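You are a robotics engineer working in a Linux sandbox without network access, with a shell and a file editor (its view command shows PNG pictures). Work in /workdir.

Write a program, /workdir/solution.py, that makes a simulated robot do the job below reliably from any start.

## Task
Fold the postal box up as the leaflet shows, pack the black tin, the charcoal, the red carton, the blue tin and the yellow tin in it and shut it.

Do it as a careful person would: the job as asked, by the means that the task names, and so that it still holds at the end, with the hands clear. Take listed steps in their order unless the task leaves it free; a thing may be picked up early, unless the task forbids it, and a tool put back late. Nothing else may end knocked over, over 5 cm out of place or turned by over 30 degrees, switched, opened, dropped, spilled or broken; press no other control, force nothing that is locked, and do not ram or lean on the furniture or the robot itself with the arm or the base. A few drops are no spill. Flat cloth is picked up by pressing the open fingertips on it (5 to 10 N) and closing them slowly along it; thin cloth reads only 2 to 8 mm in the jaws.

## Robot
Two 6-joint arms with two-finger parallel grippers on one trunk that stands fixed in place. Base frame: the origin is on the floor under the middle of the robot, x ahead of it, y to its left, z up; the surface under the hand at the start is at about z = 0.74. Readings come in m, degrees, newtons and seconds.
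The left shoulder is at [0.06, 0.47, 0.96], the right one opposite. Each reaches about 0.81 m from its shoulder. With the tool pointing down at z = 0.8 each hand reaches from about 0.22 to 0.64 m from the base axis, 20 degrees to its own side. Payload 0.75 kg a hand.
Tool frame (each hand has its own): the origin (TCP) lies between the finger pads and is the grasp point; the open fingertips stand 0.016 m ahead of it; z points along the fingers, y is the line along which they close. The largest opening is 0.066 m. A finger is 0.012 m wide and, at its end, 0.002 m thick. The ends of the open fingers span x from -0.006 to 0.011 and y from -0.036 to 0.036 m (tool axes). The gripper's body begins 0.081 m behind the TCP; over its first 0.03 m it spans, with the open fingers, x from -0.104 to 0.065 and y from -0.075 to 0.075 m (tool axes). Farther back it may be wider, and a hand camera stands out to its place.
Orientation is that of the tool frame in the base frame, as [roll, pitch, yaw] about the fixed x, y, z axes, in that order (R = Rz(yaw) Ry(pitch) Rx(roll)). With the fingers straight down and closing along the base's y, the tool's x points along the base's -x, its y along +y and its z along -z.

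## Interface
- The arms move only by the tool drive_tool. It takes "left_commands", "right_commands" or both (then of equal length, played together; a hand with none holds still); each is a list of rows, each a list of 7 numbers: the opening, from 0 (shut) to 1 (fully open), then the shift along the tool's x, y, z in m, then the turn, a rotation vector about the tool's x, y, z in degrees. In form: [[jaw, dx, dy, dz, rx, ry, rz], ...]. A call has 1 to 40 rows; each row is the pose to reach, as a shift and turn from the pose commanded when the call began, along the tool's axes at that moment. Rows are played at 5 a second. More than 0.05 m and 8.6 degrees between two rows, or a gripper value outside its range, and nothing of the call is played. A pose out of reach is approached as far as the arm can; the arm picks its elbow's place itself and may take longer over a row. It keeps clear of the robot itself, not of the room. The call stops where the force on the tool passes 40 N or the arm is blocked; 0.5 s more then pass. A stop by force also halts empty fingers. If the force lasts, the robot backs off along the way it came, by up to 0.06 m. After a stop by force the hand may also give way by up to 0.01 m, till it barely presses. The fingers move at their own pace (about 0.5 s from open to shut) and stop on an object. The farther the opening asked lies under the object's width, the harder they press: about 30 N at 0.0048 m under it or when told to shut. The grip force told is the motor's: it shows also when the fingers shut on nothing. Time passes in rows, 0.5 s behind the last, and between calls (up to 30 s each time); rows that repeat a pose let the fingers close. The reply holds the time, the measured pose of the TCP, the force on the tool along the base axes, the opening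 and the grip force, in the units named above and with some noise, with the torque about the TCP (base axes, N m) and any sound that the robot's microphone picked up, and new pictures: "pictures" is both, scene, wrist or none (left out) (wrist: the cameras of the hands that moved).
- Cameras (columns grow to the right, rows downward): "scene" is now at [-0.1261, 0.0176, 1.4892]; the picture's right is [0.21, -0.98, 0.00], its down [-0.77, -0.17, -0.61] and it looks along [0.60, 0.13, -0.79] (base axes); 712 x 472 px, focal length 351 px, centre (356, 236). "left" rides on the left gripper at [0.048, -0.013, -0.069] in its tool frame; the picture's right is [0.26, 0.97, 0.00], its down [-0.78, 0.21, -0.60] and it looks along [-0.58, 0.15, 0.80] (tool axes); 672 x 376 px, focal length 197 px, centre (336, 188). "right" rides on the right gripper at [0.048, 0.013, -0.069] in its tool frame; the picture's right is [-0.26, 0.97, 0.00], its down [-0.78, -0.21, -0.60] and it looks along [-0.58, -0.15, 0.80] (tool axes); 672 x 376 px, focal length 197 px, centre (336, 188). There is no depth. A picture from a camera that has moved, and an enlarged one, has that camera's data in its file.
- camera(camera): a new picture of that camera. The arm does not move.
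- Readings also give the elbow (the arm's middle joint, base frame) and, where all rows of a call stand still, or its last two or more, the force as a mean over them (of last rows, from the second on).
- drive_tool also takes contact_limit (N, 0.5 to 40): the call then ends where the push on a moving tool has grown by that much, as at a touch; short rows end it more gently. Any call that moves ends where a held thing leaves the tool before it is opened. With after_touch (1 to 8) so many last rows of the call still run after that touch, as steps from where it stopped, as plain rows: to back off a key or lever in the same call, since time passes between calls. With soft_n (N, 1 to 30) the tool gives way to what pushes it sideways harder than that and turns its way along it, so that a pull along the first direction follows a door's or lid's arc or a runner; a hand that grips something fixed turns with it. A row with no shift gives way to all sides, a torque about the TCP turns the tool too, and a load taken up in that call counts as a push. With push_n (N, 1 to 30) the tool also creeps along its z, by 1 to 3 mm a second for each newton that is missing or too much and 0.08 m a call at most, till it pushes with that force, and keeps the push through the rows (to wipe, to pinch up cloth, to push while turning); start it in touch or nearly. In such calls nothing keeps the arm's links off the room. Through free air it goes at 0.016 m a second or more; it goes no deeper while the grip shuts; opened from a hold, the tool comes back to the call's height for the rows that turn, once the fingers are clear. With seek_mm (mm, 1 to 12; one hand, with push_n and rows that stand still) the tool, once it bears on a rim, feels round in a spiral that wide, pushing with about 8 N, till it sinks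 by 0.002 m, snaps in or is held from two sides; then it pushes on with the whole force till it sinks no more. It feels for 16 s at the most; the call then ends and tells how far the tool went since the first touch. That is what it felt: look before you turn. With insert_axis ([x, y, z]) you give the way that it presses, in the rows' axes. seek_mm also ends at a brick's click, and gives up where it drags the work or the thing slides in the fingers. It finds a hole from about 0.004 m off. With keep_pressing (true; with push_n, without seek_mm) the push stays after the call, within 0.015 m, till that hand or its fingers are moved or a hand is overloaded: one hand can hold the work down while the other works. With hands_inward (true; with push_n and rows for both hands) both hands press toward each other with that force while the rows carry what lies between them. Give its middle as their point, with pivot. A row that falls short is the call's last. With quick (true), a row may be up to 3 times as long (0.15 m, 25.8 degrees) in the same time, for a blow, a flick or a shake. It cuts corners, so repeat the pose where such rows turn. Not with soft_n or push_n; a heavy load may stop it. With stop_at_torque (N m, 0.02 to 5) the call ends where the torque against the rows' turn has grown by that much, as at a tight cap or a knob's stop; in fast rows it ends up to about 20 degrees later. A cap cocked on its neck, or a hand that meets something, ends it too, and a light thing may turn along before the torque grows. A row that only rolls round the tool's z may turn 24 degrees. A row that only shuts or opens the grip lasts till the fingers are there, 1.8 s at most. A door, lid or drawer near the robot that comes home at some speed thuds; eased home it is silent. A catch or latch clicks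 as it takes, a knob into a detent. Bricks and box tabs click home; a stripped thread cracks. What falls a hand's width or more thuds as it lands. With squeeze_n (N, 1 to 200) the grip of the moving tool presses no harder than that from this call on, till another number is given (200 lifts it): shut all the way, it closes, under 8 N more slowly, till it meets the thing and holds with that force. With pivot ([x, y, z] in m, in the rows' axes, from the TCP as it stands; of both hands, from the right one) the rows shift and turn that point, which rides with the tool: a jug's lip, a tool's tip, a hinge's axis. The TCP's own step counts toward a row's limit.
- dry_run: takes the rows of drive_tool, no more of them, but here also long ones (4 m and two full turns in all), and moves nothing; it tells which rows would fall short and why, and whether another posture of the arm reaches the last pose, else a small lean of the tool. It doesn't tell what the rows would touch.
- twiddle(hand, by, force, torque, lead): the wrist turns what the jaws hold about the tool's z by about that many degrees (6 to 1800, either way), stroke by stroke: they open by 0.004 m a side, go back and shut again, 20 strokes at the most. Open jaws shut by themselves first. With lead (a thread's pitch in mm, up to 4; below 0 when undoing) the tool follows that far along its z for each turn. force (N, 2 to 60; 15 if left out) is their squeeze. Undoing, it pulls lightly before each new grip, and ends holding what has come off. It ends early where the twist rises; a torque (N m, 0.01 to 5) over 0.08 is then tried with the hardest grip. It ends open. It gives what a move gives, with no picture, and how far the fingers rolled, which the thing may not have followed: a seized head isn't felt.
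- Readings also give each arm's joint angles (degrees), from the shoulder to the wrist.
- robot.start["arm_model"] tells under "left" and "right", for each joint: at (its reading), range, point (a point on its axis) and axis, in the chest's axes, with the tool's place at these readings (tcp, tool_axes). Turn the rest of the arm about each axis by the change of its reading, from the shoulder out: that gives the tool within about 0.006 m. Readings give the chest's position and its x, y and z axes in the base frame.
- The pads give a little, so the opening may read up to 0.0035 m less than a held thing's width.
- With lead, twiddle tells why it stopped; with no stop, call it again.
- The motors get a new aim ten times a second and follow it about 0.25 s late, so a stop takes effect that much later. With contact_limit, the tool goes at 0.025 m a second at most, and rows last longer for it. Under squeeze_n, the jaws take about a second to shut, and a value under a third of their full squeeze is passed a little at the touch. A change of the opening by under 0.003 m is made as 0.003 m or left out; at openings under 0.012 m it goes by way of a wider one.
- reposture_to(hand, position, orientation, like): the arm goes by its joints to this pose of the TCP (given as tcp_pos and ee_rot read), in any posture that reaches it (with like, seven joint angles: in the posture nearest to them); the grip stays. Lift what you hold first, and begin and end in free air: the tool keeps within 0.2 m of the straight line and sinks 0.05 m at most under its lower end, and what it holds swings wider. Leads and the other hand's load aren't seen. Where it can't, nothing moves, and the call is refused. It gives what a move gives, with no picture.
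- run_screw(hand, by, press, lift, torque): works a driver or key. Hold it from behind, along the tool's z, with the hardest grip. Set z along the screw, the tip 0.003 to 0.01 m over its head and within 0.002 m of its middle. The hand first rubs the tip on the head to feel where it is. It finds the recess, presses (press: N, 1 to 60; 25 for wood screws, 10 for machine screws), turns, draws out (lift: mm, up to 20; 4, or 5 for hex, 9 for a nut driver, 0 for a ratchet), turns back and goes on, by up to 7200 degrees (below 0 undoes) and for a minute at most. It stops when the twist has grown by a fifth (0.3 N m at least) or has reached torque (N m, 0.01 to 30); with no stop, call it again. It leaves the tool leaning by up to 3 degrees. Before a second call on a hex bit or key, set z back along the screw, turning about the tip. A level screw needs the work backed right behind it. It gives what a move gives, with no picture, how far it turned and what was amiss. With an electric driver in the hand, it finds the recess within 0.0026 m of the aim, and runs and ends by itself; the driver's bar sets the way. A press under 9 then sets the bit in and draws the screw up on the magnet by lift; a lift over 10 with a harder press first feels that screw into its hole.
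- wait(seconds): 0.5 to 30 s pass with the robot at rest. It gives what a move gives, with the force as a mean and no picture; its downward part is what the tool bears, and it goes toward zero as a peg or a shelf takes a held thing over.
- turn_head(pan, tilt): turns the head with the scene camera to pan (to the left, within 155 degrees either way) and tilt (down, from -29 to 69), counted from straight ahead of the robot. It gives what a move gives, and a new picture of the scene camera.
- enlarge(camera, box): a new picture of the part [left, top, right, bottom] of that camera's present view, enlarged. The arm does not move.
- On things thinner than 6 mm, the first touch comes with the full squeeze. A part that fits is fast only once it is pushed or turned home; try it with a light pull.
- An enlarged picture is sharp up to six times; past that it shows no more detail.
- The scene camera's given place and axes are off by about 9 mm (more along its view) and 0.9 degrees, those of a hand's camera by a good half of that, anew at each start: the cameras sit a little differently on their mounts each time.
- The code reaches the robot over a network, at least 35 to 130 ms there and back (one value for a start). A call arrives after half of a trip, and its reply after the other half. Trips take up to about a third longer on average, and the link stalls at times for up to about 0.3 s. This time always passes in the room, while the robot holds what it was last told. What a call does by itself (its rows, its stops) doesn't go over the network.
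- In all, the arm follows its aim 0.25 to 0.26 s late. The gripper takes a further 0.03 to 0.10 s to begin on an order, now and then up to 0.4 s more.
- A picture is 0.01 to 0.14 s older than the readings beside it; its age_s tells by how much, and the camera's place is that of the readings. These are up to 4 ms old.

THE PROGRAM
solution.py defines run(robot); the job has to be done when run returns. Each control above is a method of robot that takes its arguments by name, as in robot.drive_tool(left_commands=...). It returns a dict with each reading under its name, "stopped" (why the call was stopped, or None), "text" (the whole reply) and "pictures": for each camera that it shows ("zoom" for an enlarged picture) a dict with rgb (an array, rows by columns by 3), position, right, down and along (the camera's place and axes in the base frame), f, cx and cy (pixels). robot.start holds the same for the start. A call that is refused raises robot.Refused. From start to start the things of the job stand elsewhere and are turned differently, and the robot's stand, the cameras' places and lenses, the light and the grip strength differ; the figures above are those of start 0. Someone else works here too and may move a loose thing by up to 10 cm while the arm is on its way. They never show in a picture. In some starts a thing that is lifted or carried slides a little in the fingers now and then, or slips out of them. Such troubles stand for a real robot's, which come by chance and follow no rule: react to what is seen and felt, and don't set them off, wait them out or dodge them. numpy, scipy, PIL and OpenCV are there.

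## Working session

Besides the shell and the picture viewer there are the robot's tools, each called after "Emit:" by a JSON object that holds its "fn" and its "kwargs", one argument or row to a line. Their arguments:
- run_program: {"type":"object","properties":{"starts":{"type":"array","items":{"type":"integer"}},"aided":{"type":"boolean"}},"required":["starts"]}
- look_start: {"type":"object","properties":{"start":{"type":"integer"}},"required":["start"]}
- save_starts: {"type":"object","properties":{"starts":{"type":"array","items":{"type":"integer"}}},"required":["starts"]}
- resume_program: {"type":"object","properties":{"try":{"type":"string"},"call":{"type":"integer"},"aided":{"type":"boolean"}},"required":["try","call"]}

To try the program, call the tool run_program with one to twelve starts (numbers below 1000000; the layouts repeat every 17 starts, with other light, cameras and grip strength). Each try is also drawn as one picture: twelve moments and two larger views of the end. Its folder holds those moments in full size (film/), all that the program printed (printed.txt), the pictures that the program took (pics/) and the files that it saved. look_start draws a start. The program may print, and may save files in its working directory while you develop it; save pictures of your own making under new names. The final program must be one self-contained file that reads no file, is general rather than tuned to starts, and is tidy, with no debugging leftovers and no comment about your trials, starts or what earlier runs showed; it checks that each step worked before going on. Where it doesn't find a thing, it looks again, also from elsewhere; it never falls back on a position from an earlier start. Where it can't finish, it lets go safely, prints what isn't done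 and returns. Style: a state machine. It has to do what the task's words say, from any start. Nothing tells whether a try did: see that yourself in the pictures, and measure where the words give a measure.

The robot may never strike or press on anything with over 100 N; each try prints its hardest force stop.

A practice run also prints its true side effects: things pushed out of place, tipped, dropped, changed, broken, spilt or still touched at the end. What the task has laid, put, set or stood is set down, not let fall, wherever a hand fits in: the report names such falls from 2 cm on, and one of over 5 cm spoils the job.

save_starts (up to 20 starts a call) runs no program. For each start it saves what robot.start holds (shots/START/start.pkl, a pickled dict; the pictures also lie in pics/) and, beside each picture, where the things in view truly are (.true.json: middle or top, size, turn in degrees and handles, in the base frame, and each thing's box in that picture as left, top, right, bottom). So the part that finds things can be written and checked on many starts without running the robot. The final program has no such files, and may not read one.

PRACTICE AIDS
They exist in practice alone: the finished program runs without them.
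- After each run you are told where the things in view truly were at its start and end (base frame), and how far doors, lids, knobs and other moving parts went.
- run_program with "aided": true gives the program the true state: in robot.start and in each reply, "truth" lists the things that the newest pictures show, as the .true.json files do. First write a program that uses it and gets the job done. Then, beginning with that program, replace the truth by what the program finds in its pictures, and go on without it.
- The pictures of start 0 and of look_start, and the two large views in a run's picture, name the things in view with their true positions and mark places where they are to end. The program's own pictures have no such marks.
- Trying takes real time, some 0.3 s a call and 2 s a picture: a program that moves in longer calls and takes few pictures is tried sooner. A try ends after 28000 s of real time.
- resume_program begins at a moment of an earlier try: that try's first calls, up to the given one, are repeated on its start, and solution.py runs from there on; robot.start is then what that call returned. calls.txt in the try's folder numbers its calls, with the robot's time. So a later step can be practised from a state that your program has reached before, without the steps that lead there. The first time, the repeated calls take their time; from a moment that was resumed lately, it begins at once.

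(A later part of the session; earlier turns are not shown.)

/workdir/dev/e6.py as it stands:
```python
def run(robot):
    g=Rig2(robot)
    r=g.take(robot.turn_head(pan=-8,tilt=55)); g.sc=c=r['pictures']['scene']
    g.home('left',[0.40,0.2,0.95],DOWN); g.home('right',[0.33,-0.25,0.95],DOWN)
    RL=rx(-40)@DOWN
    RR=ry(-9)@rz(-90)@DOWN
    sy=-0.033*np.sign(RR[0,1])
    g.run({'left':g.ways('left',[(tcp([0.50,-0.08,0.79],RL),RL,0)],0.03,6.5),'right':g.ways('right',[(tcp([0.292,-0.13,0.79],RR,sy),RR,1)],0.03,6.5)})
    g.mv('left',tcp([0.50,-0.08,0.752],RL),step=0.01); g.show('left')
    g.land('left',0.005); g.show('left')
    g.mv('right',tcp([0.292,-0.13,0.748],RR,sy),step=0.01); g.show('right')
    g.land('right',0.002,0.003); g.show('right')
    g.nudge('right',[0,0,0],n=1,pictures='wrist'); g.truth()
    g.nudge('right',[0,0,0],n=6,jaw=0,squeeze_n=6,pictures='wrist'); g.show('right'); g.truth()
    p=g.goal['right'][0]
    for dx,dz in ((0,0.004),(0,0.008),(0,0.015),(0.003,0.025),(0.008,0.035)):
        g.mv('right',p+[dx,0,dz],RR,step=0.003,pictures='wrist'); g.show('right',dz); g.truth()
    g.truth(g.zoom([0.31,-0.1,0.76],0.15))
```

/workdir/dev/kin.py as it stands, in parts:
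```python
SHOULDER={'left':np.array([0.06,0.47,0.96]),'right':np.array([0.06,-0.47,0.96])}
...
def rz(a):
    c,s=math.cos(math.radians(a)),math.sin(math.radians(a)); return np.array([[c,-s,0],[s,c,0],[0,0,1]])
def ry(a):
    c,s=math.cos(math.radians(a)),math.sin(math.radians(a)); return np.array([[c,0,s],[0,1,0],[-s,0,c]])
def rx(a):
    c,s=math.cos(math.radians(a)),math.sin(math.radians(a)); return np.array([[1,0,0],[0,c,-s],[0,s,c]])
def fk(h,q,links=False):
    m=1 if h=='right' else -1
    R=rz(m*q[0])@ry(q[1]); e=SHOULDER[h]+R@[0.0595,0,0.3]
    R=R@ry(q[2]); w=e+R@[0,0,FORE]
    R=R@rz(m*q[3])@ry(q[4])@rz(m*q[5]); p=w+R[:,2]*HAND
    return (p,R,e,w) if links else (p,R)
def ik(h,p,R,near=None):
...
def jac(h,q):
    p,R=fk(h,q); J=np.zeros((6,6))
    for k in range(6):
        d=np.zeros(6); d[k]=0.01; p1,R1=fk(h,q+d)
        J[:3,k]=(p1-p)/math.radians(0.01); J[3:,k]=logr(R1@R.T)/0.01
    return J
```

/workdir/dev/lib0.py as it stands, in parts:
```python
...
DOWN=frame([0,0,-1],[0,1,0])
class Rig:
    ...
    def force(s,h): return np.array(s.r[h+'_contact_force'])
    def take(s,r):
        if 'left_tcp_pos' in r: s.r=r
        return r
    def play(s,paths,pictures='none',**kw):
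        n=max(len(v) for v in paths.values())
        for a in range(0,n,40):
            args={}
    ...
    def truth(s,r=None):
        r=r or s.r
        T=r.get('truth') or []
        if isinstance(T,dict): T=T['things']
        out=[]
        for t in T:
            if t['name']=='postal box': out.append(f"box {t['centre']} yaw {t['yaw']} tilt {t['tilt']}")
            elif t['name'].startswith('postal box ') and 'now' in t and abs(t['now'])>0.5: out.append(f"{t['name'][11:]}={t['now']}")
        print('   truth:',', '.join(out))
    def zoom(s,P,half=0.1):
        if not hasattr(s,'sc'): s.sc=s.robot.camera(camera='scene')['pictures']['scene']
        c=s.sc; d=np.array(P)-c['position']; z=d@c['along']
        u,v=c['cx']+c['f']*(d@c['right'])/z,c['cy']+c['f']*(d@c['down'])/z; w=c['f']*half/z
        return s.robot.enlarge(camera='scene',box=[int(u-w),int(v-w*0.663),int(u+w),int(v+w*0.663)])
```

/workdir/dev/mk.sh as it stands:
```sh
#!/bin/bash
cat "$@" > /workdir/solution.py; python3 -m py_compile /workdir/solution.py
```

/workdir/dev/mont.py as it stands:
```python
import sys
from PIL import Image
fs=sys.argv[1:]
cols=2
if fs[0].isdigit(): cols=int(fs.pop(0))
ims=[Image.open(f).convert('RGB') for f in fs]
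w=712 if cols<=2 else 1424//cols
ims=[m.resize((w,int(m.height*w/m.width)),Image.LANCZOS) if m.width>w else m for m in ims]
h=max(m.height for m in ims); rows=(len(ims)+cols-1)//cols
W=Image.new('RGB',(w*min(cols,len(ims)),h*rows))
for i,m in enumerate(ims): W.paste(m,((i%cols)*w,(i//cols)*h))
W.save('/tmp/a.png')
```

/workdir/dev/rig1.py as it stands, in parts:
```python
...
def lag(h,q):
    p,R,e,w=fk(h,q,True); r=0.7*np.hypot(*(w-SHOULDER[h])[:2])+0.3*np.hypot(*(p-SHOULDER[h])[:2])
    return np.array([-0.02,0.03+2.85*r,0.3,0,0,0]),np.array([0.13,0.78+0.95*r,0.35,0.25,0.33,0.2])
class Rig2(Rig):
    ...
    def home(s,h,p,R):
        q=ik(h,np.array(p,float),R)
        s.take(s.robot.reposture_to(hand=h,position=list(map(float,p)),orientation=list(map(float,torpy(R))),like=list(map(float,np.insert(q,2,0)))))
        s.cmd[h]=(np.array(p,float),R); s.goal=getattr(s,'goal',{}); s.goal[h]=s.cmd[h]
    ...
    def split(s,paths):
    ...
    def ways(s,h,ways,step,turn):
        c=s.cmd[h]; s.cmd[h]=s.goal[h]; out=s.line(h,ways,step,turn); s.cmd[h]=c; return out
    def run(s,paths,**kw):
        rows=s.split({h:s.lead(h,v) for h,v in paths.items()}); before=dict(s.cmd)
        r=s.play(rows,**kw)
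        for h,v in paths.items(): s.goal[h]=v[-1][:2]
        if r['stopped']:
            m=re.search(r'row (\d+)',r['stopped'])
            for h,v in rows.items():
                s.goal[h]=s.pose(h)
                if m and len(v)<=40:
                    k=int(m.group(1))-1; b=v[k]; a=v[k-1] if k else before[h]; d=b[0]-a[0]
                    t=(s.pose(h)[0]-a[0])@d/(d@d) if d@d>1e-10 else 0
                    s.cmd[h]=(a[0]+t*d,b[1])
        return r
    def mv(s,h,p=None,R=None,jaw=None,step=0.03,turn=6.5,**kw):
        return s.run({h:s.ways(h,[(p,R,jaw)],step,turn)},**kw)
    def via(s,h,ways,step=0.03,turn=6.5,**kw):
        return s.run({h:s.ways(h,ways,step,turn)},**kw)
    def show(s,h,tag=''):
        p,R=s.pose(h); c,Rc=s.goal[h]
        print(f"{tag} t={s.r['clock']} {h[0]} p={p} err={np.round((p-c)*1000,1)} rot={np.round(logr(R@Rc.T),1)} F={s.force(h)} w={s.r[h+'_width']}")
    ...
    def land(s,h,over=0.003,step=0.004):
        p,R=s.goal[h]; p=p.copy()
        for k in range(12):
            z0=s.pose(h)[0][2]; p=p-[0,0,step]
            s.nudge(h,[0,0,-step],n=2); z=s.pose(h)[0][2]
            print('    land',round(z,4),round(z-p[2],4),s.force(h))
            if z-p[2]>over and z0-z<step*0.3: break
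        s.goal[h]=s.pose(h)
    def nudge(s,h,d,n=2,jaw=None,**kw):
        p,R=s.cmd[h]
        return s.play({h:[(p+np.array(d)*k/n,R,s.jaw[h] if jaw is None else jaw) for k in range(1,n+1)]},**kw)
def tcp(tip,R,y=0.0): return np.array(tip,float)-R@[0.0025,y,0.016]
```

Emit:
{"fn": "run_program", "kwargs": {
  "starts": [2],
  "aided": true
}}

```text
start 2: the program ran to its end; ended at 36 s after 27 calls; force stops 0; side effects: none; picture: runs/009_start2/film.png
truly, at the start (base frame, m): postal box middle [0.443, -0.089, 0.741], turned -180.0 degrees; black tin middle [0.576, 0.196, 0.758], turned -84.0 degrees; postal box inside top [0.443, -0.091, 0.743], turned -180.0 degrees; charcoal middle [0.501, 0.197, 0.758], turned -91.0 degrees; red carton middle [0.436, 0.198, 0.757], turned -98.0 degrees; blue tin middle [0.371, 0.235, 0.758], turned -91.0 degrees; yellow tin middle [0.34, 0.165, 0.758], turned -91.0 degrees; picture ledge middle [0.505, 0.322, 0.748], turned 0.0 degrees; order board middle [0.456, 0.198, 0.744], turned -91.0 degrees; top rail middle [0.35, 0.4, 0.746], turned -90.0 degrees; easel upright middle [0.506, 0.413, 0.749], turned -90.0 degrees; easel foot middle [0.5, 0.47, 0.766], turned -90.0 degrees; postal box right side middle [0.323, -0.09, 0.741], turned to 0.0 degrees (shut 90.0, open 0.0); postal box right front ear middle [0.322, 0.017, 0.741], turned to -0.0 degrees (shut 90.0, open 0.0); postal box inner wall middle [0.442, 0.071, 0.741], turned to 0.0 degrees (shut 90.0, open 0.0); postal box right back ear middle [0.324, -0.195, 0.741], turned to 0.0 degrees (shut 90.0, open 0.0)
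truly, at the end (base frame, m): postal box middle [0.454, -0.086, 0.742], turned 180.0 degrees; black tin middle [0.576, 0.196, 0.758], turned -84.0 degrees; postal box inside top [0.454, -0.088, 0.743], turned 180.0 degrees; charcoal middle [0.501, 0.197, 0.758], turned -91.0 degrees; red carton middle [0.436, 0.198, 0.757], turned -98.0 degrees; blue tin middle [0.371, 0.235, 0.758], turned -91.0 degrees; yellow tin middle [0.34, 0.165, 0.758], turned -91.0 degrees; postal box right back ear middle [0.334, -0.191, 0.742], turned to 0.1 degrees (shut 90.0, open 0.0); postal box left side middle [0.575, -0.086, 0.742], turned to 0.0 degrees (shut 90.0, open 0.0); postal box front wall middle [0.455, 0.02, 0.742], turned to 0.0 degrees (shut 90.0, open 0.0); postal box left front ear middle [0.575, 0.021, 0.742], turned to 0.0 degrees (shut 90.0, open 0.0); postal box wall top middle [0.455, 0.047, 0.742], turned to 0.0 degrees (shut 90.0, open 0.0); postal box right side middle [0.334, -0.086, 0.742], turned to -0.0 degrees (shut 90.0, open 0.0); postal box back wall middle [0.454, -0.192, 0.742], turned to 0.0 degrees (shut 90.0, open 0.0); postal box right lid wing middle [0.344, -0.295, 0.742], turned to 0.0 degrees (shut 90.0, open 0.0); postal box inner wall middle [0.455, 0.074, 0.742], turned to 0.0 degrees (shut 90.0, open 0.0)
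truly, parts that move: postal box right side turns from 90 (shut) to 0 (open) degrees: 0 at the start, 0 to 0 on the way, -0 at the end; postal box right front ear turns from 90 (shut) to 0 (open) degrees: -0 at the start, -0 to -0 on the way, -0 at the end; postal box inner wall turns from 90 (shut) to 0 (open) degrees: 0 at the start, 0 to 0 on the way, 0 at the end; postal box right back ear turns from 90 (shut) to 0 (open) degrees: 0 at the start, 0 to 0.1 on the way, 0.1 at the end; postal box wall top turns from 90 (shut) to 0 (open) degrees: -0 at the start, -0 to -0 on the way, 0 at the end; postal box front wall turns from 90 (shut) to 0 (open) degrees: -0 at the start, -0 to -0 on the way, 0 at the end; postal box right lid wing turns from 90 (shut) to 0 (open) degrees: 0 at the start, 0 to 0 on the way, 0 at the end; postal box lid turns from 90 (shut) to 0 (open) degrees: 0 at the start, 0 to 0 on the way, 0 at the end
 t=8.2 l p=[ 0.4971 -0.0604  0.7788] err=[-5.4  9.3 14.5] rot=[ 0.9 -0.2 -0.1] F=[10.1 -8.8 -0.8] w=0.0
    land 0.7778 0.0175 [ 8.5 -7.7  0.8]
 t=9.2 l p=[ 0.4976 -0.0606  0.7778] err=[0. 0. 0.] rot=[0. 0. 0.] F=[ 8.5 -7.7  0.8] w=0.0
 t=10.8 r p=[ 0.3241 -0.1587  0.8001] err=[  2.  -26.2  31.1] rot=[-1.6  1.1 19.7] F=[1.5 1.9 4. ] w=0.066
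    land 0.7962 0.0302 [0.5 1.3 3.8]
    land 0.7931 0.0301 [0.8 0.7 3.5]
    land 0.7904 0.0304 [1.  1.5 3.7]
    land 0.7877 0.0307 [-0.8  1.7  3.9]
    land 0.784 0.03 [2.2 1.5 3.3]
    land 0.7815 0.0305 [0.2 2.1 4.3]
    land 0.7766 0.0286 [0.3 0.2 3.1]
    land 0.7739 0.0289 [-0.9 -1.2  3.9]
    land 0.7711 0.0291 [0.  0.4 2.9]
    land 0.7681 0.0291 [-0.4  0.1  4.3]
    land 0.7654 0.0294 [0.3 0.5 3.5]
    land 0.7625 0.0295 [1.  1.5 3.7]
 t=22.8 r p=[ 0.3232 -0.1604  0.7625] err=[0. 0. 0.] rot=[0. 0. 0.] F=[1.  1.5 3.7] w=0.066
   truth: box [0.443, -0.089, 0.741] yaw -180.0 tilt 0
 t=29.4 r p=[ 0.3227 -0.1623  0.7603] err=[-0.5 -1.9 -2.2] rot=[-0.4  0.2 -0.1] F=[-0.8 -2.2  3.8] w=0.0008
   truth: box [0.454, -0.086, 0.742] yaw 180.0 tilt 0
0.004 t=31.2 r p=[ 0.3355 -0.1802  0.7997] err=[ 12.3 -19.8  33.2] rot=[-1.   1.6 19.3] F=[ 5.   4.9 -5.1] w=0.0008
   truth: box [0.454, -0.086, 0.742] yaw 180.0 tilt 0
0.008 t=32.3 r p=[ 0.3343 -0.1801  0.803 ] err=[ 11.1 -19.7  32.5] rot=[-0.9  1.6 19.2] F=[ 5.   5.3 -6.6] w=0.0008
   truth: box [0.454, -0.086, 0.742] yaw 180.0 tilt 0
0.015 t=33.5 r p=[ 0.3326 -0.1822  0.808 ] err=[  9.4 -21.8  30.5] rot=[-1.3  2.  19.2] F=[ 0.1  0.9 -7.2] w=0.0008
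   truth: box [0.454, -0.086, 0.742] yaw 180.0 tilt 0
0.025 t=34.9 r p=[ 0.3353 -0.1804  0.8178] err=[  9.1 -20.   30.3] rot=[-1.6  2.1 19.2] F=[-1.6  0.1 -6.3] w=0.0008
   truth: box [0.454, -0.086, 0.742] yaw 180.0 tilt 0
0.035 t=36.3 r p=[ 0.3406 -0.1784  0.8271] err=[  9.4 -18.   29.6] rot=[-1.3  2.  19.3] F=[-1.1  0.2 -5.8] w=0.0008
   truth: box [0.454, -0.086, 0.742] yaw 180.0 tilt 0
   truth: box [0.454, -0.086, 0.742] yaw 180.0 tilt 0
```

```bash
cd /workdir; head -3 runs/009_start2/printed.txt;  cat runs/009_start2/calls.txt | head -6; python3 dev/mont.py runs/009_start2/film/0[34]*
```

```text
 t=8.2 l p=[ 0.4971 -0.0604  0.7788] err=[-5.4  9.3 14.5] rot=[ 0.9 -0.2 -0.1] F=[10.1 -8.8 -0.8] w=0.0
    land 0.7778 0.0175 [ 8.5 -7.7  0.8]
 t=9.2 l p=[ 0.4976 -0.0606  0.7778] err=[0. 0. 0.] rot=[0. 0. 0.] F=[ 8.5 -7.7  0.8] w=0.0
1 1.3 s turn_head
2 2.4 s reposture_to
3 4.2 s reposture_to
4 7.0 s drive_tool
5 8.2 s drive_tool
6 9.2 s drive_tool
```

View /tmp/a.png

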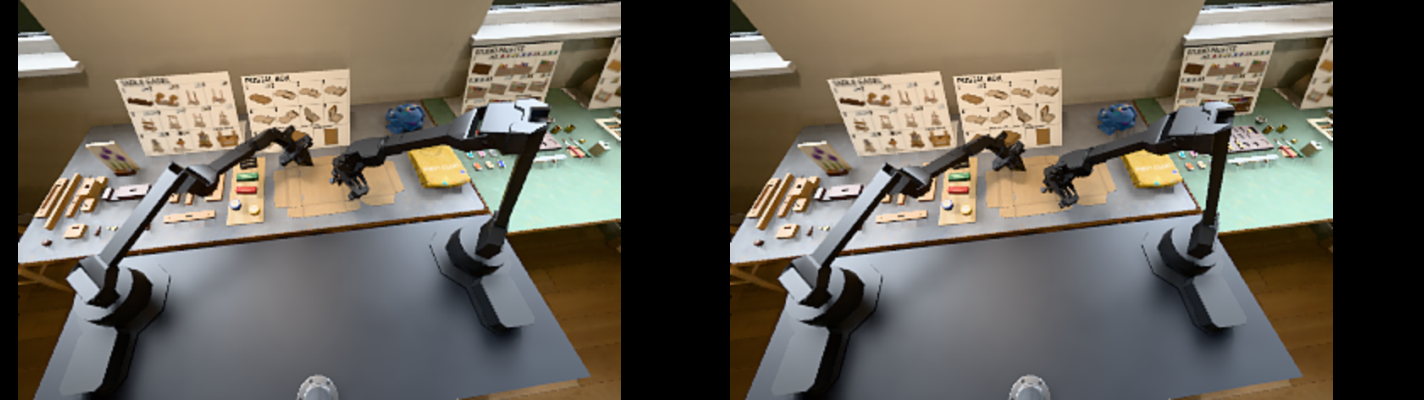

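```bash
cd /workdir; python3 - <<'EOF'
s=open('dev/lib0.py').read()
s=s.replace("""        if 'left_tcp_pos' in r: s.r=r
""","""        if 'left_tcp_pos' in r: s.r=r
        for l in r['text'].split('\\n'):
            if not l.startswith(('clock','left_','right_','chest','head pan','left joints allow','right joints allow','stopped in row')): print('   TEXT',l[:250])
""")
open('dev/lib0.py','w').write(s)
s=open('dev/rig1.py').read()
s+='''
def radial(h,p,tilt,roll=0):
    d=np.array(p)-SHOULDER[h]; return rz(math.degrees(math.atan2(d[1],d[0])))@ry(-tilt)@DOWN@rz(roll)
'''
open('dev/rig1.py','w').write(s)
s=open('dev/e6.py').read()
s=s.replace("RL=rx(-40)@DOWN","RL=radial('left',[0.48,-0.08,0],40)").replace("0.50,-0.08","0.48,-0.08")
open('dev/e6.py','w').write(s)
EOF
dev/mk.sh dev/lib0.py dev/kin.py dev/rig1.py dev/e6.py
```

```text
(no output)
```

Emit:
{"fn": "run_program", "kwargs": {
  "starts": [2],
  "aided": true
}}

```text
start 2: the program ran to its end; ended at 32 s after 21 calls; force stops 0; side effects: post box is still touched; picture: runs/010_start2/film.png
truly, at the start (base frame, m): postal box middle [0.443, -0.089, 0.741], turned -180.0 degrees; black tin middle [0.576, 0.196, 0.758], turned -84.0 degrees; postal box inside top [0.443, -0.091, 0.743], turned -180.0 degrees; charcoal middle [0.501, 0.197, 0.758], turned -91.0 degrees; red carton middle [0.436, 0.198, 0.757], turned -98.0 degrees; blue tin middle [0.371, 0.235, 0.758], turned -91.0 degrees; yellow tin middle [0.34, 0.165, 0.758], turned -91.0 degrees; picture ledge middle [0.505, 0.322, 0.748], turned 0.0 degrees; order board middle [0.456, 0.198, 0.744], turned -91.0 degrees; top rail middle [0.35, 0.4, 0.746], turned -90.0 degrees; easel upright middle [0.506, 0.413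, 0.749], turned -90.0 degrees; easel foot middle [0.5, 0.47, 0.766], turned -90.0 degrees; postal box right side middle [0.323, -0.09, 0.741], turned to 0.0 degrees (shut 90.0, open 0.0); postal box right front ear middle [0.322, 0.017, 0.741], turned to -0.0 degrees (shut 90.0, open 0.0); postal box inner wall middle [0.442, 0.071, 0.741], turned to 0.0 degrees (shut 90.0, open 0.0); postal box right back ear middle [0.324, -0.195, 0.741], turned to 0.0 degrees (shut 90.0, open 0.0)
truly, at the end (base frame, m): postal box middle [0.447, -0.093, 0.741], turned -179.0 degrees; black tin middle [0.576, 0.196, 0.758], turned -84.0 degrees; postal box inside top [0.447, -0.095, 0.743], turned -179.0 degrees; charcoal middle [0.501, 0.197, 0.758], turned -91.0 degrees; red carton middle [0.436, 0.198, 0.757], turned -98.0 degrees; blue tin middle [0.371, 0.235, 0.758], turned -91.0 degrees; yellow tin middle [0.34, 0.165, 0.758], turned -91.0 degrees; postal box right side middle [0.327, -0.095, 0.741], turned to 0.0 degrees (shut 90.0, open 0.0); postal box right back ear middle [0.328, -0.2, 0.742], turned to 0.1 degrees (shut 90.0, open 0.0); postal box left side middle [0.568, -0.092, 0.742], turned to 0.0 degrees (shut 90.0, open 0.0); postal box front wall middle [0.446, 0.012, 0.742], turned to 0.0 degrees (shut 90.0, open 0.0); postal box wall top middle [0.445, 0.04, 0.742], turned to -0.0 degrees (shut 90.0, open 0.0); postal box left front ear middle [0.566, 0.016, 0.742], turned to 0.0 degrees (shut 90.0, open 0.0); postal box back wall middle [0.449, -0.199, 0.741], turned to 0.0 degrees (shut 90.0, open 0.0); postal box inner wall middle [0.445, 0.067, 0.742], turned to -0.0 degrees (shut 90.0, open 0.0); postal box left back ear middle [0.569, -0.197, 0.742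], turned to 0.0 degrees (shut 90.0, open 0.0)
truly, parts that move: postal box right side turns from 90 (shut) to 0 (open) degrees: 0 at the start, 0 to 0 on the way, 0 at the end; postal box right front ear turns from 90 (shut) to 0 (open) degrees: -0 at the start, -0 to -0 on the way, 0 at the end; postal box inner wall turns from 90 (shut) to 0 (open) degrees: 0 at the start, 0 to 0 on the way, -0 at the end; postal box right back ear turns from 90 (shut) to 0 (open) degrees: 0 at the start, 0 to 0.1 on the way, 0.1 at the end; postal box wall top turns from 90 (shut) to 0 (open) degrees: -0 at the start, -0 to -0 on the way, -0 at the end; postal box front wall turns from 90 (shut) to 0 (open) degrees: -0 at the start, -0 to -0 on the way, 0 at the end; postal box right lid wing turns from 90 (shut) to 0 (open) degrees: 0 at the start, 0 to 0 on the way, 0 at the end; postal box lid turns from 90 (shut) to 0 (open) degrees: 0 at the start, 0 to 0 on the way, 0 at the end
 t=9.1 l p=[ 0.4741 -0.0719  0.7639] err=[-0.8  1.4 -2. ] rot=[ 0.4  0.2 -0. ] F=[-10.   12.4   4.2] w=0.0
    land 0.7613 -0.0006 [-9.7 13.1  5.3]
    land 0.7612 0.0033 [-9.  13.6  7.1]
    land 0.7609 0.007 [-10.6  13.7   9.7]
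 t=12.1 l p=[ 0.4762 -0.0748  0.7609] err=[0. 0. 0.] rot=[0. 0. 0.] F=[-10.6  13.7   9.7] w=0.0
 t=13.7 r p=[ 0.3231 -0.1319  0.77  ] err=[1.  0.6 1. ] rot=[ 0.  -0.   0.3] F=[1.5 2.1 3.2] w=0.066
    land 0.7665 0.0005 [1.2 1.4 3.2]
    land 0.7632 0.0002 [0.6 1.1 3.8]
    land 0.7605 0.0005 [-1.6  0.   9.7]
    land 0.7603 0.0033 [-0.2 -0.6 18.5]
 t=17.7 r p=[ 0.3231 -0.1329  0.7603] err=[0. 0. 0.] rot=[0. 0. 0.] F=[-0.2 -0.6 18.5] w=0.066
   truth: box [0.445, -0.092, 0.741] yaw -180.0 tilt 0
 t=25.6 r p=[ 0.3158 -0.1327  0.7592] err=[-7.3  0.2 -1.1] rot=[-0.4  0.3  0.8] F=[-12.7  -8.2  18.3] w=0.0499
   truth: box [0.446, -0.093, 0.741] yaw -180.0 tilt 0
0.004 t=27.1 r p=[ 0.3218 -0.1336  0.764 ] err=[-1.3 -0.7 -0.3] rot=[-0.1  0.1 -0.3] F=[-1.6 -1.8 -6. ] w=0.0338
   truth: box [0.447, -0.093, 0.741] yaw -179.0 tilt 0
0.008 t=28.1 r p=[ 0.3231 -0.1333  0.7677] err=[ 0.  -0.4 -0.6] rot=[-0.1  0.2 -0.2] F=[ 0.8  0.4 -6.3] w=0.019
   truth: box [0.447, -0.093, 0.741] yaw -179.0 tilt 0
0.015 t=29.4 r p=[ 0.3239 -0.1335  0.7753] err=[ 0.8 -0.6  0. ] rot=[-0.1 -0.1  0.2] F=[ 6.3  7.3 -6.1] w=0.0
   truth: box [0.447, -0.093, 0.741] yaw -179.0 tilt 0
0.025 t=30.8 r p=[ 0.3247 -0.1327  0.7851] err=[-1.4  0.2 -0.2] rot=[-0.1  0.2  0.2] F=[-2.  -0.9 -7.1] w=0.0
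   truth: box [0.447, -0.093, 0.741] yaw -179.0 tilt 0
0.035 t=32.2 r p=[ 0.3293 -0.1331  0.7944] err=[-1.8 -0.2 -0.9] rot=[-0.2  0.3  0.3] F=[-1.  -0.8 -6.9] w=0.0
   truth: box [0.447, -0.093, 0.741] yaw -179.0 tilt 0
   truth: box [0.447, -0.093, 0.741] yaw -179.0 tilt 0
```

```bash
cd /workdir; python3 dev/mont.py $(ls runs/010_start2/pics/*right.png | sed -n '2,5p')
```

```text
(no output)
```

View /tmp/a.png

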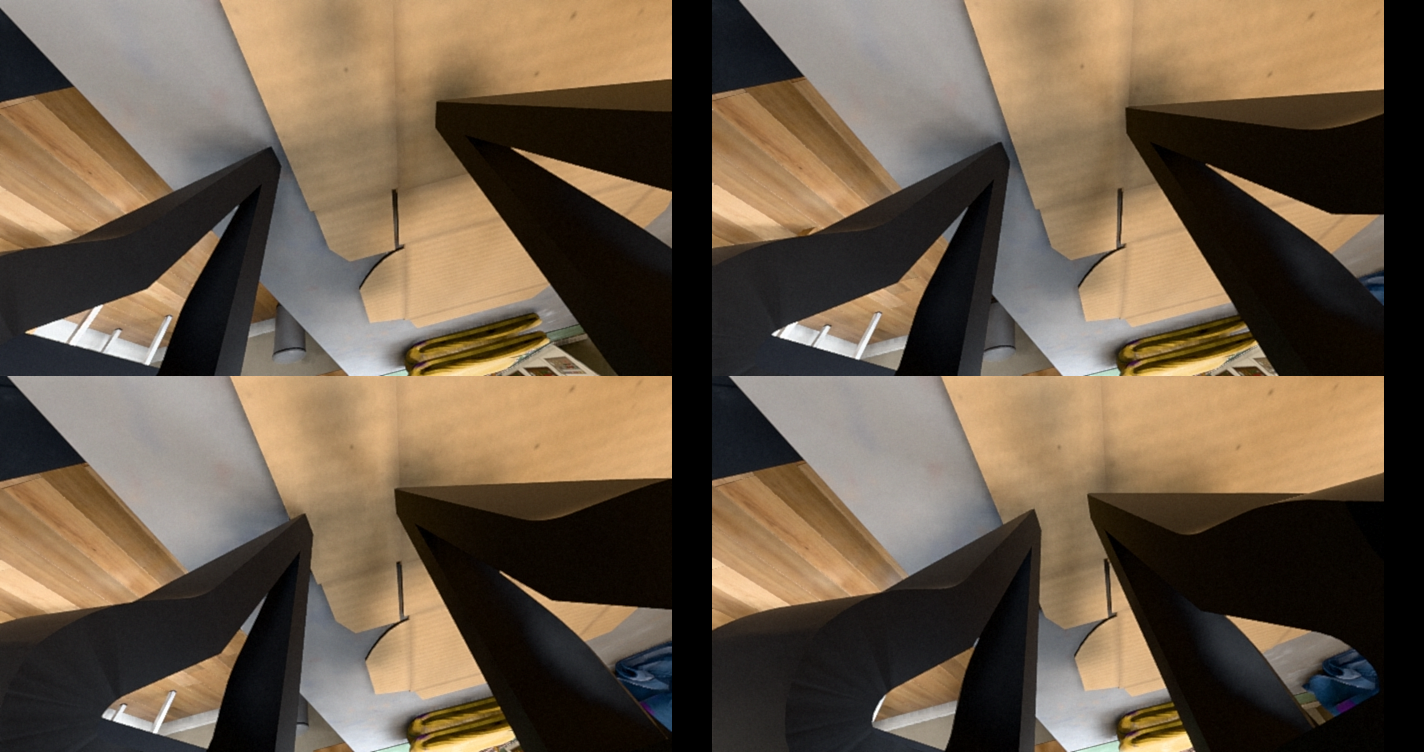

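```bash
cd /workdir; python3 - <<'EOF'
s=open('dev/e6.py').read()
s=s.replace("g.nudge('right',[0,0,0],n=1,pictures='wrist'); g.truth()","g.nudge('right',[0,0,0.010],n=2,pictures='wrist'); g.show('right'); g.truth()")
s=s.replace("n=6,jaw=0,squeeze_n=6","n=2,jaw=0,squeeze_n=3")
open('dev/e6.py','w').write(s)
EOF
dev/mk.sh dev/lib0.py dev/kin.py dev/rig1.py dev/e6.py
```

```text
(no output)
```

Emit:
{"fn": "run_program", "kwargs": {
  "starts": [2],
  "aided": true
}}

```text
start 2: the program ran to its end; ended at 31 s after 21 calls; force stops 0; side effects: post box is still touched; picture: runs/011_start2/film.png
truly, at the start (base frame, m): postal box middle [0.443, -0.089, 0.741], turned -180.0 degrees; black tin middle [0.576, 0.196, 0.758], turned -84.0 degrees; postal box inside top [0.443, -0.091, 0.743], turned -180.0 degrees; charcoal middle [0.501, 0.197, 0.758], turned -91.0 degrees; red carton middle [0.436, 0.198, 0.757], turned -98.0 degrees; blue tin middle [0.371, 0.235, 0.758], turned -91.0 degrees; yellow tin middle [0.34, 0.165, 0.758], turned -91.0 degrees; picture ledge middle [0.505, 0.322, 0.748], turned 0.0 degrees; order board middle [0.456, 0.198, 0.744], turned -91.0 degrees; top rail middle [0.35, 0.4, 0.746], turned -90.0 degrees; easel upright middle [0.506, 0.413, 0.749], turned -90.0 degrees; easel foot middle [0.5, 0.47, 0.766], turned -90.0 degrees; postal box right side middle [0.323, -0.09, 0.741], turned to 0.0 degrees (shut 90.0, open 0.0); postal box right front ear middle [0.322, 0.017, 0.741], turned to -0.0 degrees (shut 90.0, open 0.0); postal box inner wall middle [0.442, 0.071, 0.741], turned to 0.0 degrees (shut 90.0, open 0.0); postal box right back ear middle [0.324, -0.195, 0.741], turned to 0.0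 degrees (shut 90.0, open 0.0)
truly, at the end (base frame, m): postal box middle [0.464, -0.092, 0.741], turned -175.0 degrees; black tin middle [0.576, 0.196, 0.758], turned -84.0 degrees; postal box inside top [0.464, -0.094, 0.743], turned -175.0 degrees; charcoal middle [0.501, 0.197, 0.758], turned -91.0 degrees; red carton middle [0.436, 0.198, 0.757], turned -98.0 degrees; blue tin middle [0.371, 0.235, 0.758], turned -91.0 degrees; yellow tin middle [0.34, 0.165, 0.758], turned -91.0 degrees; postal box right side middle [0.344, -0.103, 0.742], turned to 0.5 degrees (shut 90.0, open 0.0); postal box right back ear middle [0.353, -0.208, 0.742], turned to 0.1 degrees (shut 90.0, open 0.0); postal box front wall middle [0.455, 0.013, 0.742], turned to 0.0 degrees (shut 90.0, open 0.0); postal box left side middle [0.584, -0.082, 0.742], turned to 0.1 degrees (shut 90.0, open 0.0); postal box wall top middle [0.452, 0.04, 0.742], turned to -0.0 degrees (shut 90.0, open 0.0); postal box back wall middle [0.473, -0.198, 0.742], turned to 0.1 degrees (shut 90.0, open 0.0); postal box left front ear middle [0.575, 0.025, 0.742], turned to 0.0 degrees (shut 90.0, open 0.0); postal box inner wall middle [0.45, 0.067, 0.742], turned to -0.0 degrees (shut 90.0, open 0.0); postal box right front ear middle [0.335, 0.004, 0.742], turned to 0.1 degrees (shut 90.0, open 0.0)
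truly, parts that move: postal box right side turns from 90 (shut) to 0 (open) degrees: 0 at the start, 0 to 0.5 on the way, 0.5 at the end; postal box right front ear turns from 90 (shut) to 0 (open) degrees: -0 at the start, -0 to 0.1 on the way, 0.1 at the end; postal box inner wall turns from 90 (shut) to 0 (open) degrees: 0 at the start, 0 to 0 on the way, -0 at the end; postal box right back ear turns from 90 (shut) to 0 (open) degrees: 0 at the start, 0 to 0.1 on the way, 0.1 at the end; postal box wall top turns from 90 (shut) to 0 (open) degrees: -0 at the start, -0 to -0 on the way, -0 at the end; postal box front wall turns from 90 (shut) to 0 (open) degrees: -0 at the start, -0 to -0 on the way, 0 at the end; postal box right lid wing turns from 90 (shut) to 0 (open) degrees: 0 at the start, 0 to 0 on the way, 0 at the end; postal box lid turns from 90 (shut) to 0 (open) degrees: 0 at the start, 0 to 0 on the way, 0 at the end
 t=9.1 l p=[ 0.4741 -0.0719  0.7639] err=[-0.8  1.4 -2. ] rot=[ 0.4  0.2 -0. ] F=[-10.   12.4   4.2] w=0.0
    land 0.7613 -0.0006 [-9.7 13.1  5.3]
    land 0.7612 0.0033 [-9.  13.6  7.1]
    land 0.7609 0.007 [-10.6  13.7   9.7]
 t=12.1 l p=[ 0.4762 -0.0748  0.7609] err=[0. 0. 0.] rot=[0. 0. 0.] F=[-10.6  13.7   9.7] w=0.0
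 t=13.7 r p=[ 0.3231 -0.1319  0.77  ] err=[1.  0.6 1. ] rot=[ 0.  -0.   0.3] F=[1.5 2.1 3.2] w=0.066
    land 0.7665 0.0005 [1.2 1.4 3.2]
    land 0.7632 0.0002 [0.6 1.1 3.8]
    land 0.7605 0.0005 [-1.6  0.   9.7]
    land 0.7603 0.0033 [-0.2 -0.6 18.5]
 t=17.7 r p=[ 0.3231 -0.1329  0.7603] err=[0. 0. 0.] rot=[0. 0. 0.] F=[-0.2 -0.6 18.5] w=0.066
 t=18.7 r p=[ 0.3227 -0.1331  0.7605] err=[-0.4 -0.2  0.2] rot=[-0.1  0.1 -0.2] F=[2.3 3.  2.7] w=0.0658
   truth: box [0.446, -0.092, 0.741] yaw -180.0 tilt 0
 t=25.1 r p=[ 0.3188 -0.136   0.7592] err=[-4.3 -3.1 -1.1] rot=[-0.9  0.6 -0.4] F=[-2.1 -2.   1.1] w=0.0
   truth: box [0.464, -0.092, 0.741] yaw -175.0 tilt 0
0.004 t=26.1 r p=[ 0.3232 -0.1337  0.7632] err=[ 0.1 -0.8 -1.1] rot=[-0.2  0.1  0.2] F=[-1.7 -0.7 -6.5] w=0.0
   truth: box [0.464, -0.092, 0.741] yaw -175.0 tilt 0
0.008 t=27.1 r p=[ 0.3237 -0.1328  0.7675] err=[ 0.6  0.1 -0.8] rot=[ 0.  -0.1  0.1] F=[ 1.6  2.2 -6.3] w=0.0
   truth: box [0.464, -0.092, 0.741] yaw -175.0 tilt 0
0.015 t=28.3 r p=[ 0.3231 -0.1337  0.7739] err=[ 0.  -0.8 -1.4] rot=[-0.2  0.  -0.1] F=[ 2.2  2.1 -5.8] w=0.0
   truth: box [0.464, -0.092, 0.741] yaw -175.0 tilt 0
0.025 t=29.8 r p=[ 0.3248 -0.1326  0.7847] err=[-1.3  0.3 -0.6] rot=[-0.3  0.4 -0.1] F=[-0.7 -0.2 -4.8] w=0.0
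   truth: box [0.464, -0.092, 0.741] yaw -175.0 tilt 0
0.035 t=31.2 r p=[ 0.329  -0.1332  0.7948] err=[-2.1 -0.3 -0.5] rot=[-0.3  0.2  0.1] F=[-1.4  0.5 -6.9] w=0.0
   truth: box [0.464, -0.092, 0.741] yaw -175.0 tilt 0
   truth: box [0.464, -0.092, 0.741] yaw -175.0 tilt 0
```

```bash
cd /workdir
python3 - <<'EOF'
s=open('dev/rig1.py').read()
s=s.replace("            print('    land',round(z,4),round(z-p[2],4),s.force(h))\n","")
open('dev/rig1.py','w').write(s)
s=open('dev/lib0.py').read()
s=s.replace("""        print('   truth:',', '.join(out))""","""        s.T={t['name']:t for t in T}
        print('   truth:',', '.join(out))""")
open('dev/lib0.py','w').write(s)
EOF
cat > dev/e7.py <<'EOF'
def run(robot):
    g=Rig2(robot)
    r=g.take(robot.turn_head(pan=-8,tilt=55)); g.sc=c=r['pictures']['scene']
    g.home('left',[0.40,0.2,0.95],DOWN); g.home('right',[0.33,-0.25,0.95],DOWN)
    RR=rz(-90)@DOWN
    g.mv('right',tcp([0.443,-0.11,0.80],RR),RR,1)
    g.mv('right',tcp([0.443,-0.11,0.752],RR),step=0.01)
    g.land('right',0.006); g.show('right')
    for tilt in (15,42):
        g.truth(g.zoom([0.44,0.05,0.76],0.15)); edge=g.T['postal box']['centre'][1]+0.180
        R=rx(-tilt)@DOWN; sy=0.033
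        g.mv('left',tcp([0.443,edge+0.007,0.80],R,sy),R,1,squeeze_n=200)
        g.mv('left',tcp([0.443,edge+0.007,0.748],R,sy),step=0.01)
        g.land('left',0.001,0.003); g.show('left')
        p=g.goal['left'][0]
        for d in (0.005,0.009,0.013,0.017):
            g.mv('left',p+[0,-d,0.0007],step=0.003); g.show('left',d); g.truth(g.zoom([0.44,0.05,0.76],0.15))
        for dy,dz in ((0.018,0.006),(0.02,0.014),(0.024,0.025)):
            g.mv('left',p+[0,-dy,dz],step=0.01); g.show('left',dz); g.truth(g.zoom([0.44,0.05,0.76],0.15))
        g.mv('left',p+[0,0.02,0.05])
EOF
dev/mk.sh dev/lib0.py dev/kin.py dev/rig1.py dev/e7.py
```

```text
(no output)
```

Emit:
{"fn": "run_program", "kwargs": {
  "starts": [2],
  "aided": true
}}

```text
start 2: the program ran to its end; ended at 45 s after 53 calls; force stops 0; side effects: post box is still touched; picture: runs/012_start2/film.png
truly, at the start (base frame, m): postal box middle [0.443, -0.089, 0.741], turned -180.0 degrees; black tin middle [0.576, 0.196, 0.758], turned -84.0 degrees; postal box inside top [0.443, -0.091, 0.743], turned -180.0 degrees; charcoal middle [0.501, 0.197, 0.758], turned -91.0 degrees; red carton middle [0.436, 0.198, 0.757], turned -98.0 degrees; blue tin middle [0.371, 0.235, 0.758], turned -91.0 degrees; yellow tin middle [0.34, 0.165, 0.758], turned -91.0 degrees; picture ledge middle [0.505, 0.322, 0.748], turned 0.0 degrees; order board middle [0.456, 0.198, 0.744], turned -91.0 degrees; top rail middle [0.35, 0.4, 0.746], turned -90.0 degrees; easel upright middle [0.506, 0.413, 0.749], turned -90.0 degrees; easel foot middle [0.5, 0.47, 0.766], turned -90.0 degrees; postal box right side middle [0.323, -0.09, 0.741], turned to 0.0 degrees (shut 90.0, open 0.0);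 postal box right front ear middle [0.322, 0.017, 0.741], turned to -0.0 degrees (shut 90.0, open 0.0); postal box inner wall middle [0.442, 0.071, 0.741], turned to 0.0 degrees (shut 90.0, open 0.0); postal box right back ear middle [0.324, -0.195, 0.741], turned to 0.0 degrees (shut 90.0, open 0.0)
truly, at the end (base frame, m): postal box middle [0.449, -0.091, 0.741], turned 180.0 degrees; black tin middle [0.576, 0.196, 0.758], turned -84.0 degrees; postal box inside top [0.449, -0.092, 0.743], turned 180.0 degrees; charcoal middle [0.501, 0.197, 0.758], turned -91.0 degrees; red carton middle [0.436, 0.198, 0.757], turned -98.0 degrees; blue tin middle [0.371, 0.235, 0.758], turned -91.0 degrees; yellow tin middle [0.34, 0.165, 0.758], turned -91.0 degrees; postal box back wall middle [0.448, -0.197, 0.741], turned to 0.0 degrees (shut 90.0, open 0.0); postal box inner wall middle [0.45, 0.069, 0.742], turned to 0.5 degrees (shut 90.0, open 0.0); postal box wall top middle [0.45, 0.042, 0.742], turned to 0.3 degrees (shut 90.0, open 0.0); postal box front wall middle [0.449, 0.015, 0.742], turned to 0.2 degrees (shut 90.0, open 0.0); postal box left side middle [0.569, -0.091, 0.741], turned to 0.0 degrees (shut 90.0, open 0.0); postal box right side middle [0.328, -0.09, 0.741], turned to 0.0 degrees (shut 90.0, open 0.0); order board middle [0.456, 0.198, 0.744], turned -91.0 degrees; postal box left back ear middle [0.569, -0.197, 0.742], turned to 0.0 degrees (shut 90.0, open 0.0); postal box right back ear middle [0.328, -0.195, 0.742], turned to 0.0 degrees (shut 90.0, open 0.0)
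truly, parts that move: postal box right side turns from 90 (shut) to 0 (open) degrees: 0 at the start, 0 to 0 on the way, 0 at the end; postal box right front ear turns from 90 (shut) to 0 (open) degrees: -0 at the start, -0 to -0 on the way, -0 at the end; postal box inner wall turns from 90 (shut) to 0 (open) degrees: 0 at the start, 0 to 4.4 on the way, 0.5 at the end; postal box right back ear turns from 90 (shut) to 0 (open) degrees: 0 at the start, 0 to 0 on the way, 0 at the end; postal box wall top turns from 90 (shut) to 0 (open) degrees: -0 at the start, -0 to 4.9 on the way, 0.3 at the end; postal box front wall turns from 90 (shut) to 0 (open) degrees: -0 at the start, -0 to 5.2 on the way, 0.2 at the end; postal box right lid wing turns from 90 (shut) to 0 (open) degrees: 0 at the start, 0 to 0 on the way, 0 at the end; postal box lid turns from 90 (shut) to 0 (open) degrees: 0 at the start, 0 to 0 on the way, -0 at the end
 w=0.066
   truth: box [0.445, -0.088, 0.741] yaw -180.0 tilt 0
0.009 t=23.2 l p=[0.4468 0.0681 0.7634] err=[ 1.3  5.3 -0.8] rot=[0.5 0.2 0.4] F=[-11.1  12.9   6.8] w=0.066
   truth: box [0.445, -0.088, 0.741] yaw -180.0 tilt 0
0.013 t=24.3 l p=[0.447  0.0659 0.7633] err=[ 1.5  7.1 -0.9] rot=[0.7 0.5 0.5] F=[-13.7  15.9   6. ] w=0.066
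   truth: box [0.445, -0.088, 0.741] yaw -180.0 tilt 0
0.017 t=25.4 l p=[0.448  0.0652 0.7627] err=[ 2.5 10.4 -1.5] rot=[1.3 0.9 1. ] F=[-16.7  21.    9.8] w=0.066
   truth: box [0.445, -0.088, 0.741] yaw -180.0 tilt 0
0.006 t=26.3 l p=[0.4483 0.0647 0.763 ] err=[ 2.8 10.9 -6.5] rot=[1.2 0.7 0.4] F=[ 2.1  5.  -3.9] w=0.066
   truth: box [0.446, -0.088, 0.741] yaw -180.0 tilt 0
0.014 t=27.2 l p=[0.4488 0.0641 0.7695] err=[ 3.3 12.3 -8. ] rot=[1.4 0.8 0.3] F=[-1.8  9.5 -5.6] w=0.066
   truth: box [0.446, -0.089, 0.741] yaw -180.0 tilt 0, inner wall=0.9, wall top=1.3, front wall=2.8
0.025 t=28.4 l p=[0.4496 0.0623 0.7795] err=[ 4.1 14.5 -9. ] rot=[1.8 0.6 0.7] F=[-3.9 10.7 -5.8] w=0.066
   truth: box [0.446, -0.089, 0.741] yaw -180.0 tilt 0, inner wall=4.4, wall top=4.9, front wall=5.2
   truth: box [0.447, -0.089, 0.741] yaw -180.0 tilt 0, inner wall=0.6
 t=37.0 l p=[0.4468 0.0842 0.7735] err=[0. 0. 0.] rot=[0. 0. 0.] F=[-9.6  8.6 10.8] w=0.0658
0.005 t=38.0 l p=[0.4479 0.0816 0.7735] err=[ 1.1  2.4 -0.7] rot=[0.1 0.1 0.1] F=[-7.7  8.5  6.8] w=0.066
   truth: box [0.447, -0.089, 0.741] yaw -180.0 tilt 0, inner wall=0.6
0.009 t=39.1 l p=[0.4489 0.0798 0.7735] err=[ 2.1  4.6 -0.7] rot=[0.3 0.3 0.3] F=[-11.9  13.8   8.8] w=0.066
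   truth: box [0.447, -0.089, 0.741] yaw -180.0 tilt 0, inner wall=0.6
0.013 t=40.2 l p=[0.4502 0.079  0.7734] err=[ 3.4  7.8 -0.8] rot=[0.4 0.3 0.5] F=[-13.9  19.   12.7] w=0.066
   truth: box [0.448, -0.09, 0.741] yaw 180.0 tilt 0
0.017 t=41.3 l p=[0.4514 0.0782 0.7735] err=[ 4.6 11.  -0.7] rot=[0.5 0.3 0.7] F=[-13.8  20.9  13.1] w=0.066
   truth: box [0.448, -0.09, 0.741] yaw 180.0 tilt 0
0.006 t=42.2 l p=[0.4515 0.0778 0.7736] err=[ 4.7 11.6 -5.9] rot=[0.9 0.2 0.7] F=[-2.2  9.7 -4.4] w=0.066
   truth: box [0.448, -0.09, 0.741] yaw 180.0 tilt 0
0.014 t=43.1 l p=[0.4516 0.0773 0.7797] err=[ 4.8 13.1 -7.8] rot=[1.1 0.1 0.6] F=[-1.3  9.8 -6. ] w=0.066
   truth: box [0.448, -0.09, 0.741] yaw 180.0 tilt 0, inner wall=1.3, wall top=1.6, front wall=2.6
0.025 t=44.2 l p=[0.4519 0.0725 0.7911] err=[ 5.1 12.3 -7.4] rot=[1.  0.3 0.6] F=[-0.4  3.3 -5.1] w=0.066
   truth: box [0.449, -0.091, 0.741] yaw 180.0 tilt 0
```

```bash
cd /workdir
python3 - <<'EOF'
s=open('dev/rig1.py').read()
s=s.replace("    def nudge(","""    def press(s,h,F,n=4,**kw):
        q=s.q(h); tau=jac(h,q)[:3].T@np.array(F,float); sag,play=lag(h,q)
        qc=q-sag+play*np.clip(tau/0.3,-1,1)+np.degrees(tau/STIFF); qa=ik(h,*s.cmd[h],q)
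        return s.play({h:[(*fk(h,qa+(qc-qa)*k/n),s.jaw[h]) for k in range(1,n+1)]},**kw)
    def nudge(""")
s+="STIFF=np.array([150,260,220,30,128,15.])\nLOG=[]\n"
open('dev/rig1.py','w').write(s)
s=open('dev/lib0.py').read()
s=s.replace("            if r['stopped']:\n                print","            LOG.append((dict(s.cmd),{k:v for k,v in r.items() if k not in('pictures','text')})); pickle.dump(LOG,open('log.pkl','wb'))\n            if r['stopped']:\n                print")
open('dev/lib0.py','w').write(s)
EOF
cat > dev/e8.py <<'EOF'
def run(robot):
    g=Rig2(robot)
    r=g.take(robot.turn_head(pan=-8,tilt=55)); g.sc=c=r['pictures']['scene']
    g.home('left',[0.40,0.2,0.95],DOWN); g.home('right',[0.33,-0.25,0.95],DOWN)
    RL=radial('left',[0.48,-0.08,0],40)
    RR=ry(-15)@rz(-90)@DOWN
    sy=-0.033*np.sign(RR[0,1]); Y=-0.12
    g.run({'left':g.ways('left',[(tcp([0.49,-0.08,0.79],RL),RL,0)],0.03,6.5),'right':g.ways('right',[(tcp([0.292,Y,0.79],RR,sy),RR,1)],0.03,6.5)})
    g.mv('left',tcp([0.49,-0.08,0.752],RL),step=0.01)
    g.land('left',0.001); g.press('left',[0,0,-18]); g.show('left')
    Z=lambda: g.truth(g.zoom([0.36,-0.1,0.76],0.17))
    Z(); hx=g.T['postal box']['centre'][0]-0.0965
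    g.mv('right',tcp([hx-0.054,Y,0.748],RR,sy),step=0.01)
    g.land('right',0.001,0.003); g.show('right')
    p0=g.goal['right'][0]+[0.054,0,0]
    at=lambda r,a:(p0+[-r*math.cos(math.radians(a)),0,r*math.sin(math.radians(a))],None,None)
    g.via('right',[at(0.040,1)],step=0.003); g.show('right'); Z()
    g.via('right',[at(0.040,a) for a in (10,20,30,45)],step=0.005); g.show('right'); Z()
    for A in (90,110,130,150):
        g.via('right',[at(0.036,a) for a in range(60,A+1,10)],step=0.01); g.show('right',A); Z()
        g.via('right',[at(0.036,a) for a in range(A,40,-15)]+[at(0.052,30)],step=0.01); Z()
    robot.wait(seconds=10); Z()
EOF
dev/mk.sh dev/lib0.py dev/kin.py dev/rig1.py dev/e8.py
```

```text
(no output)
```

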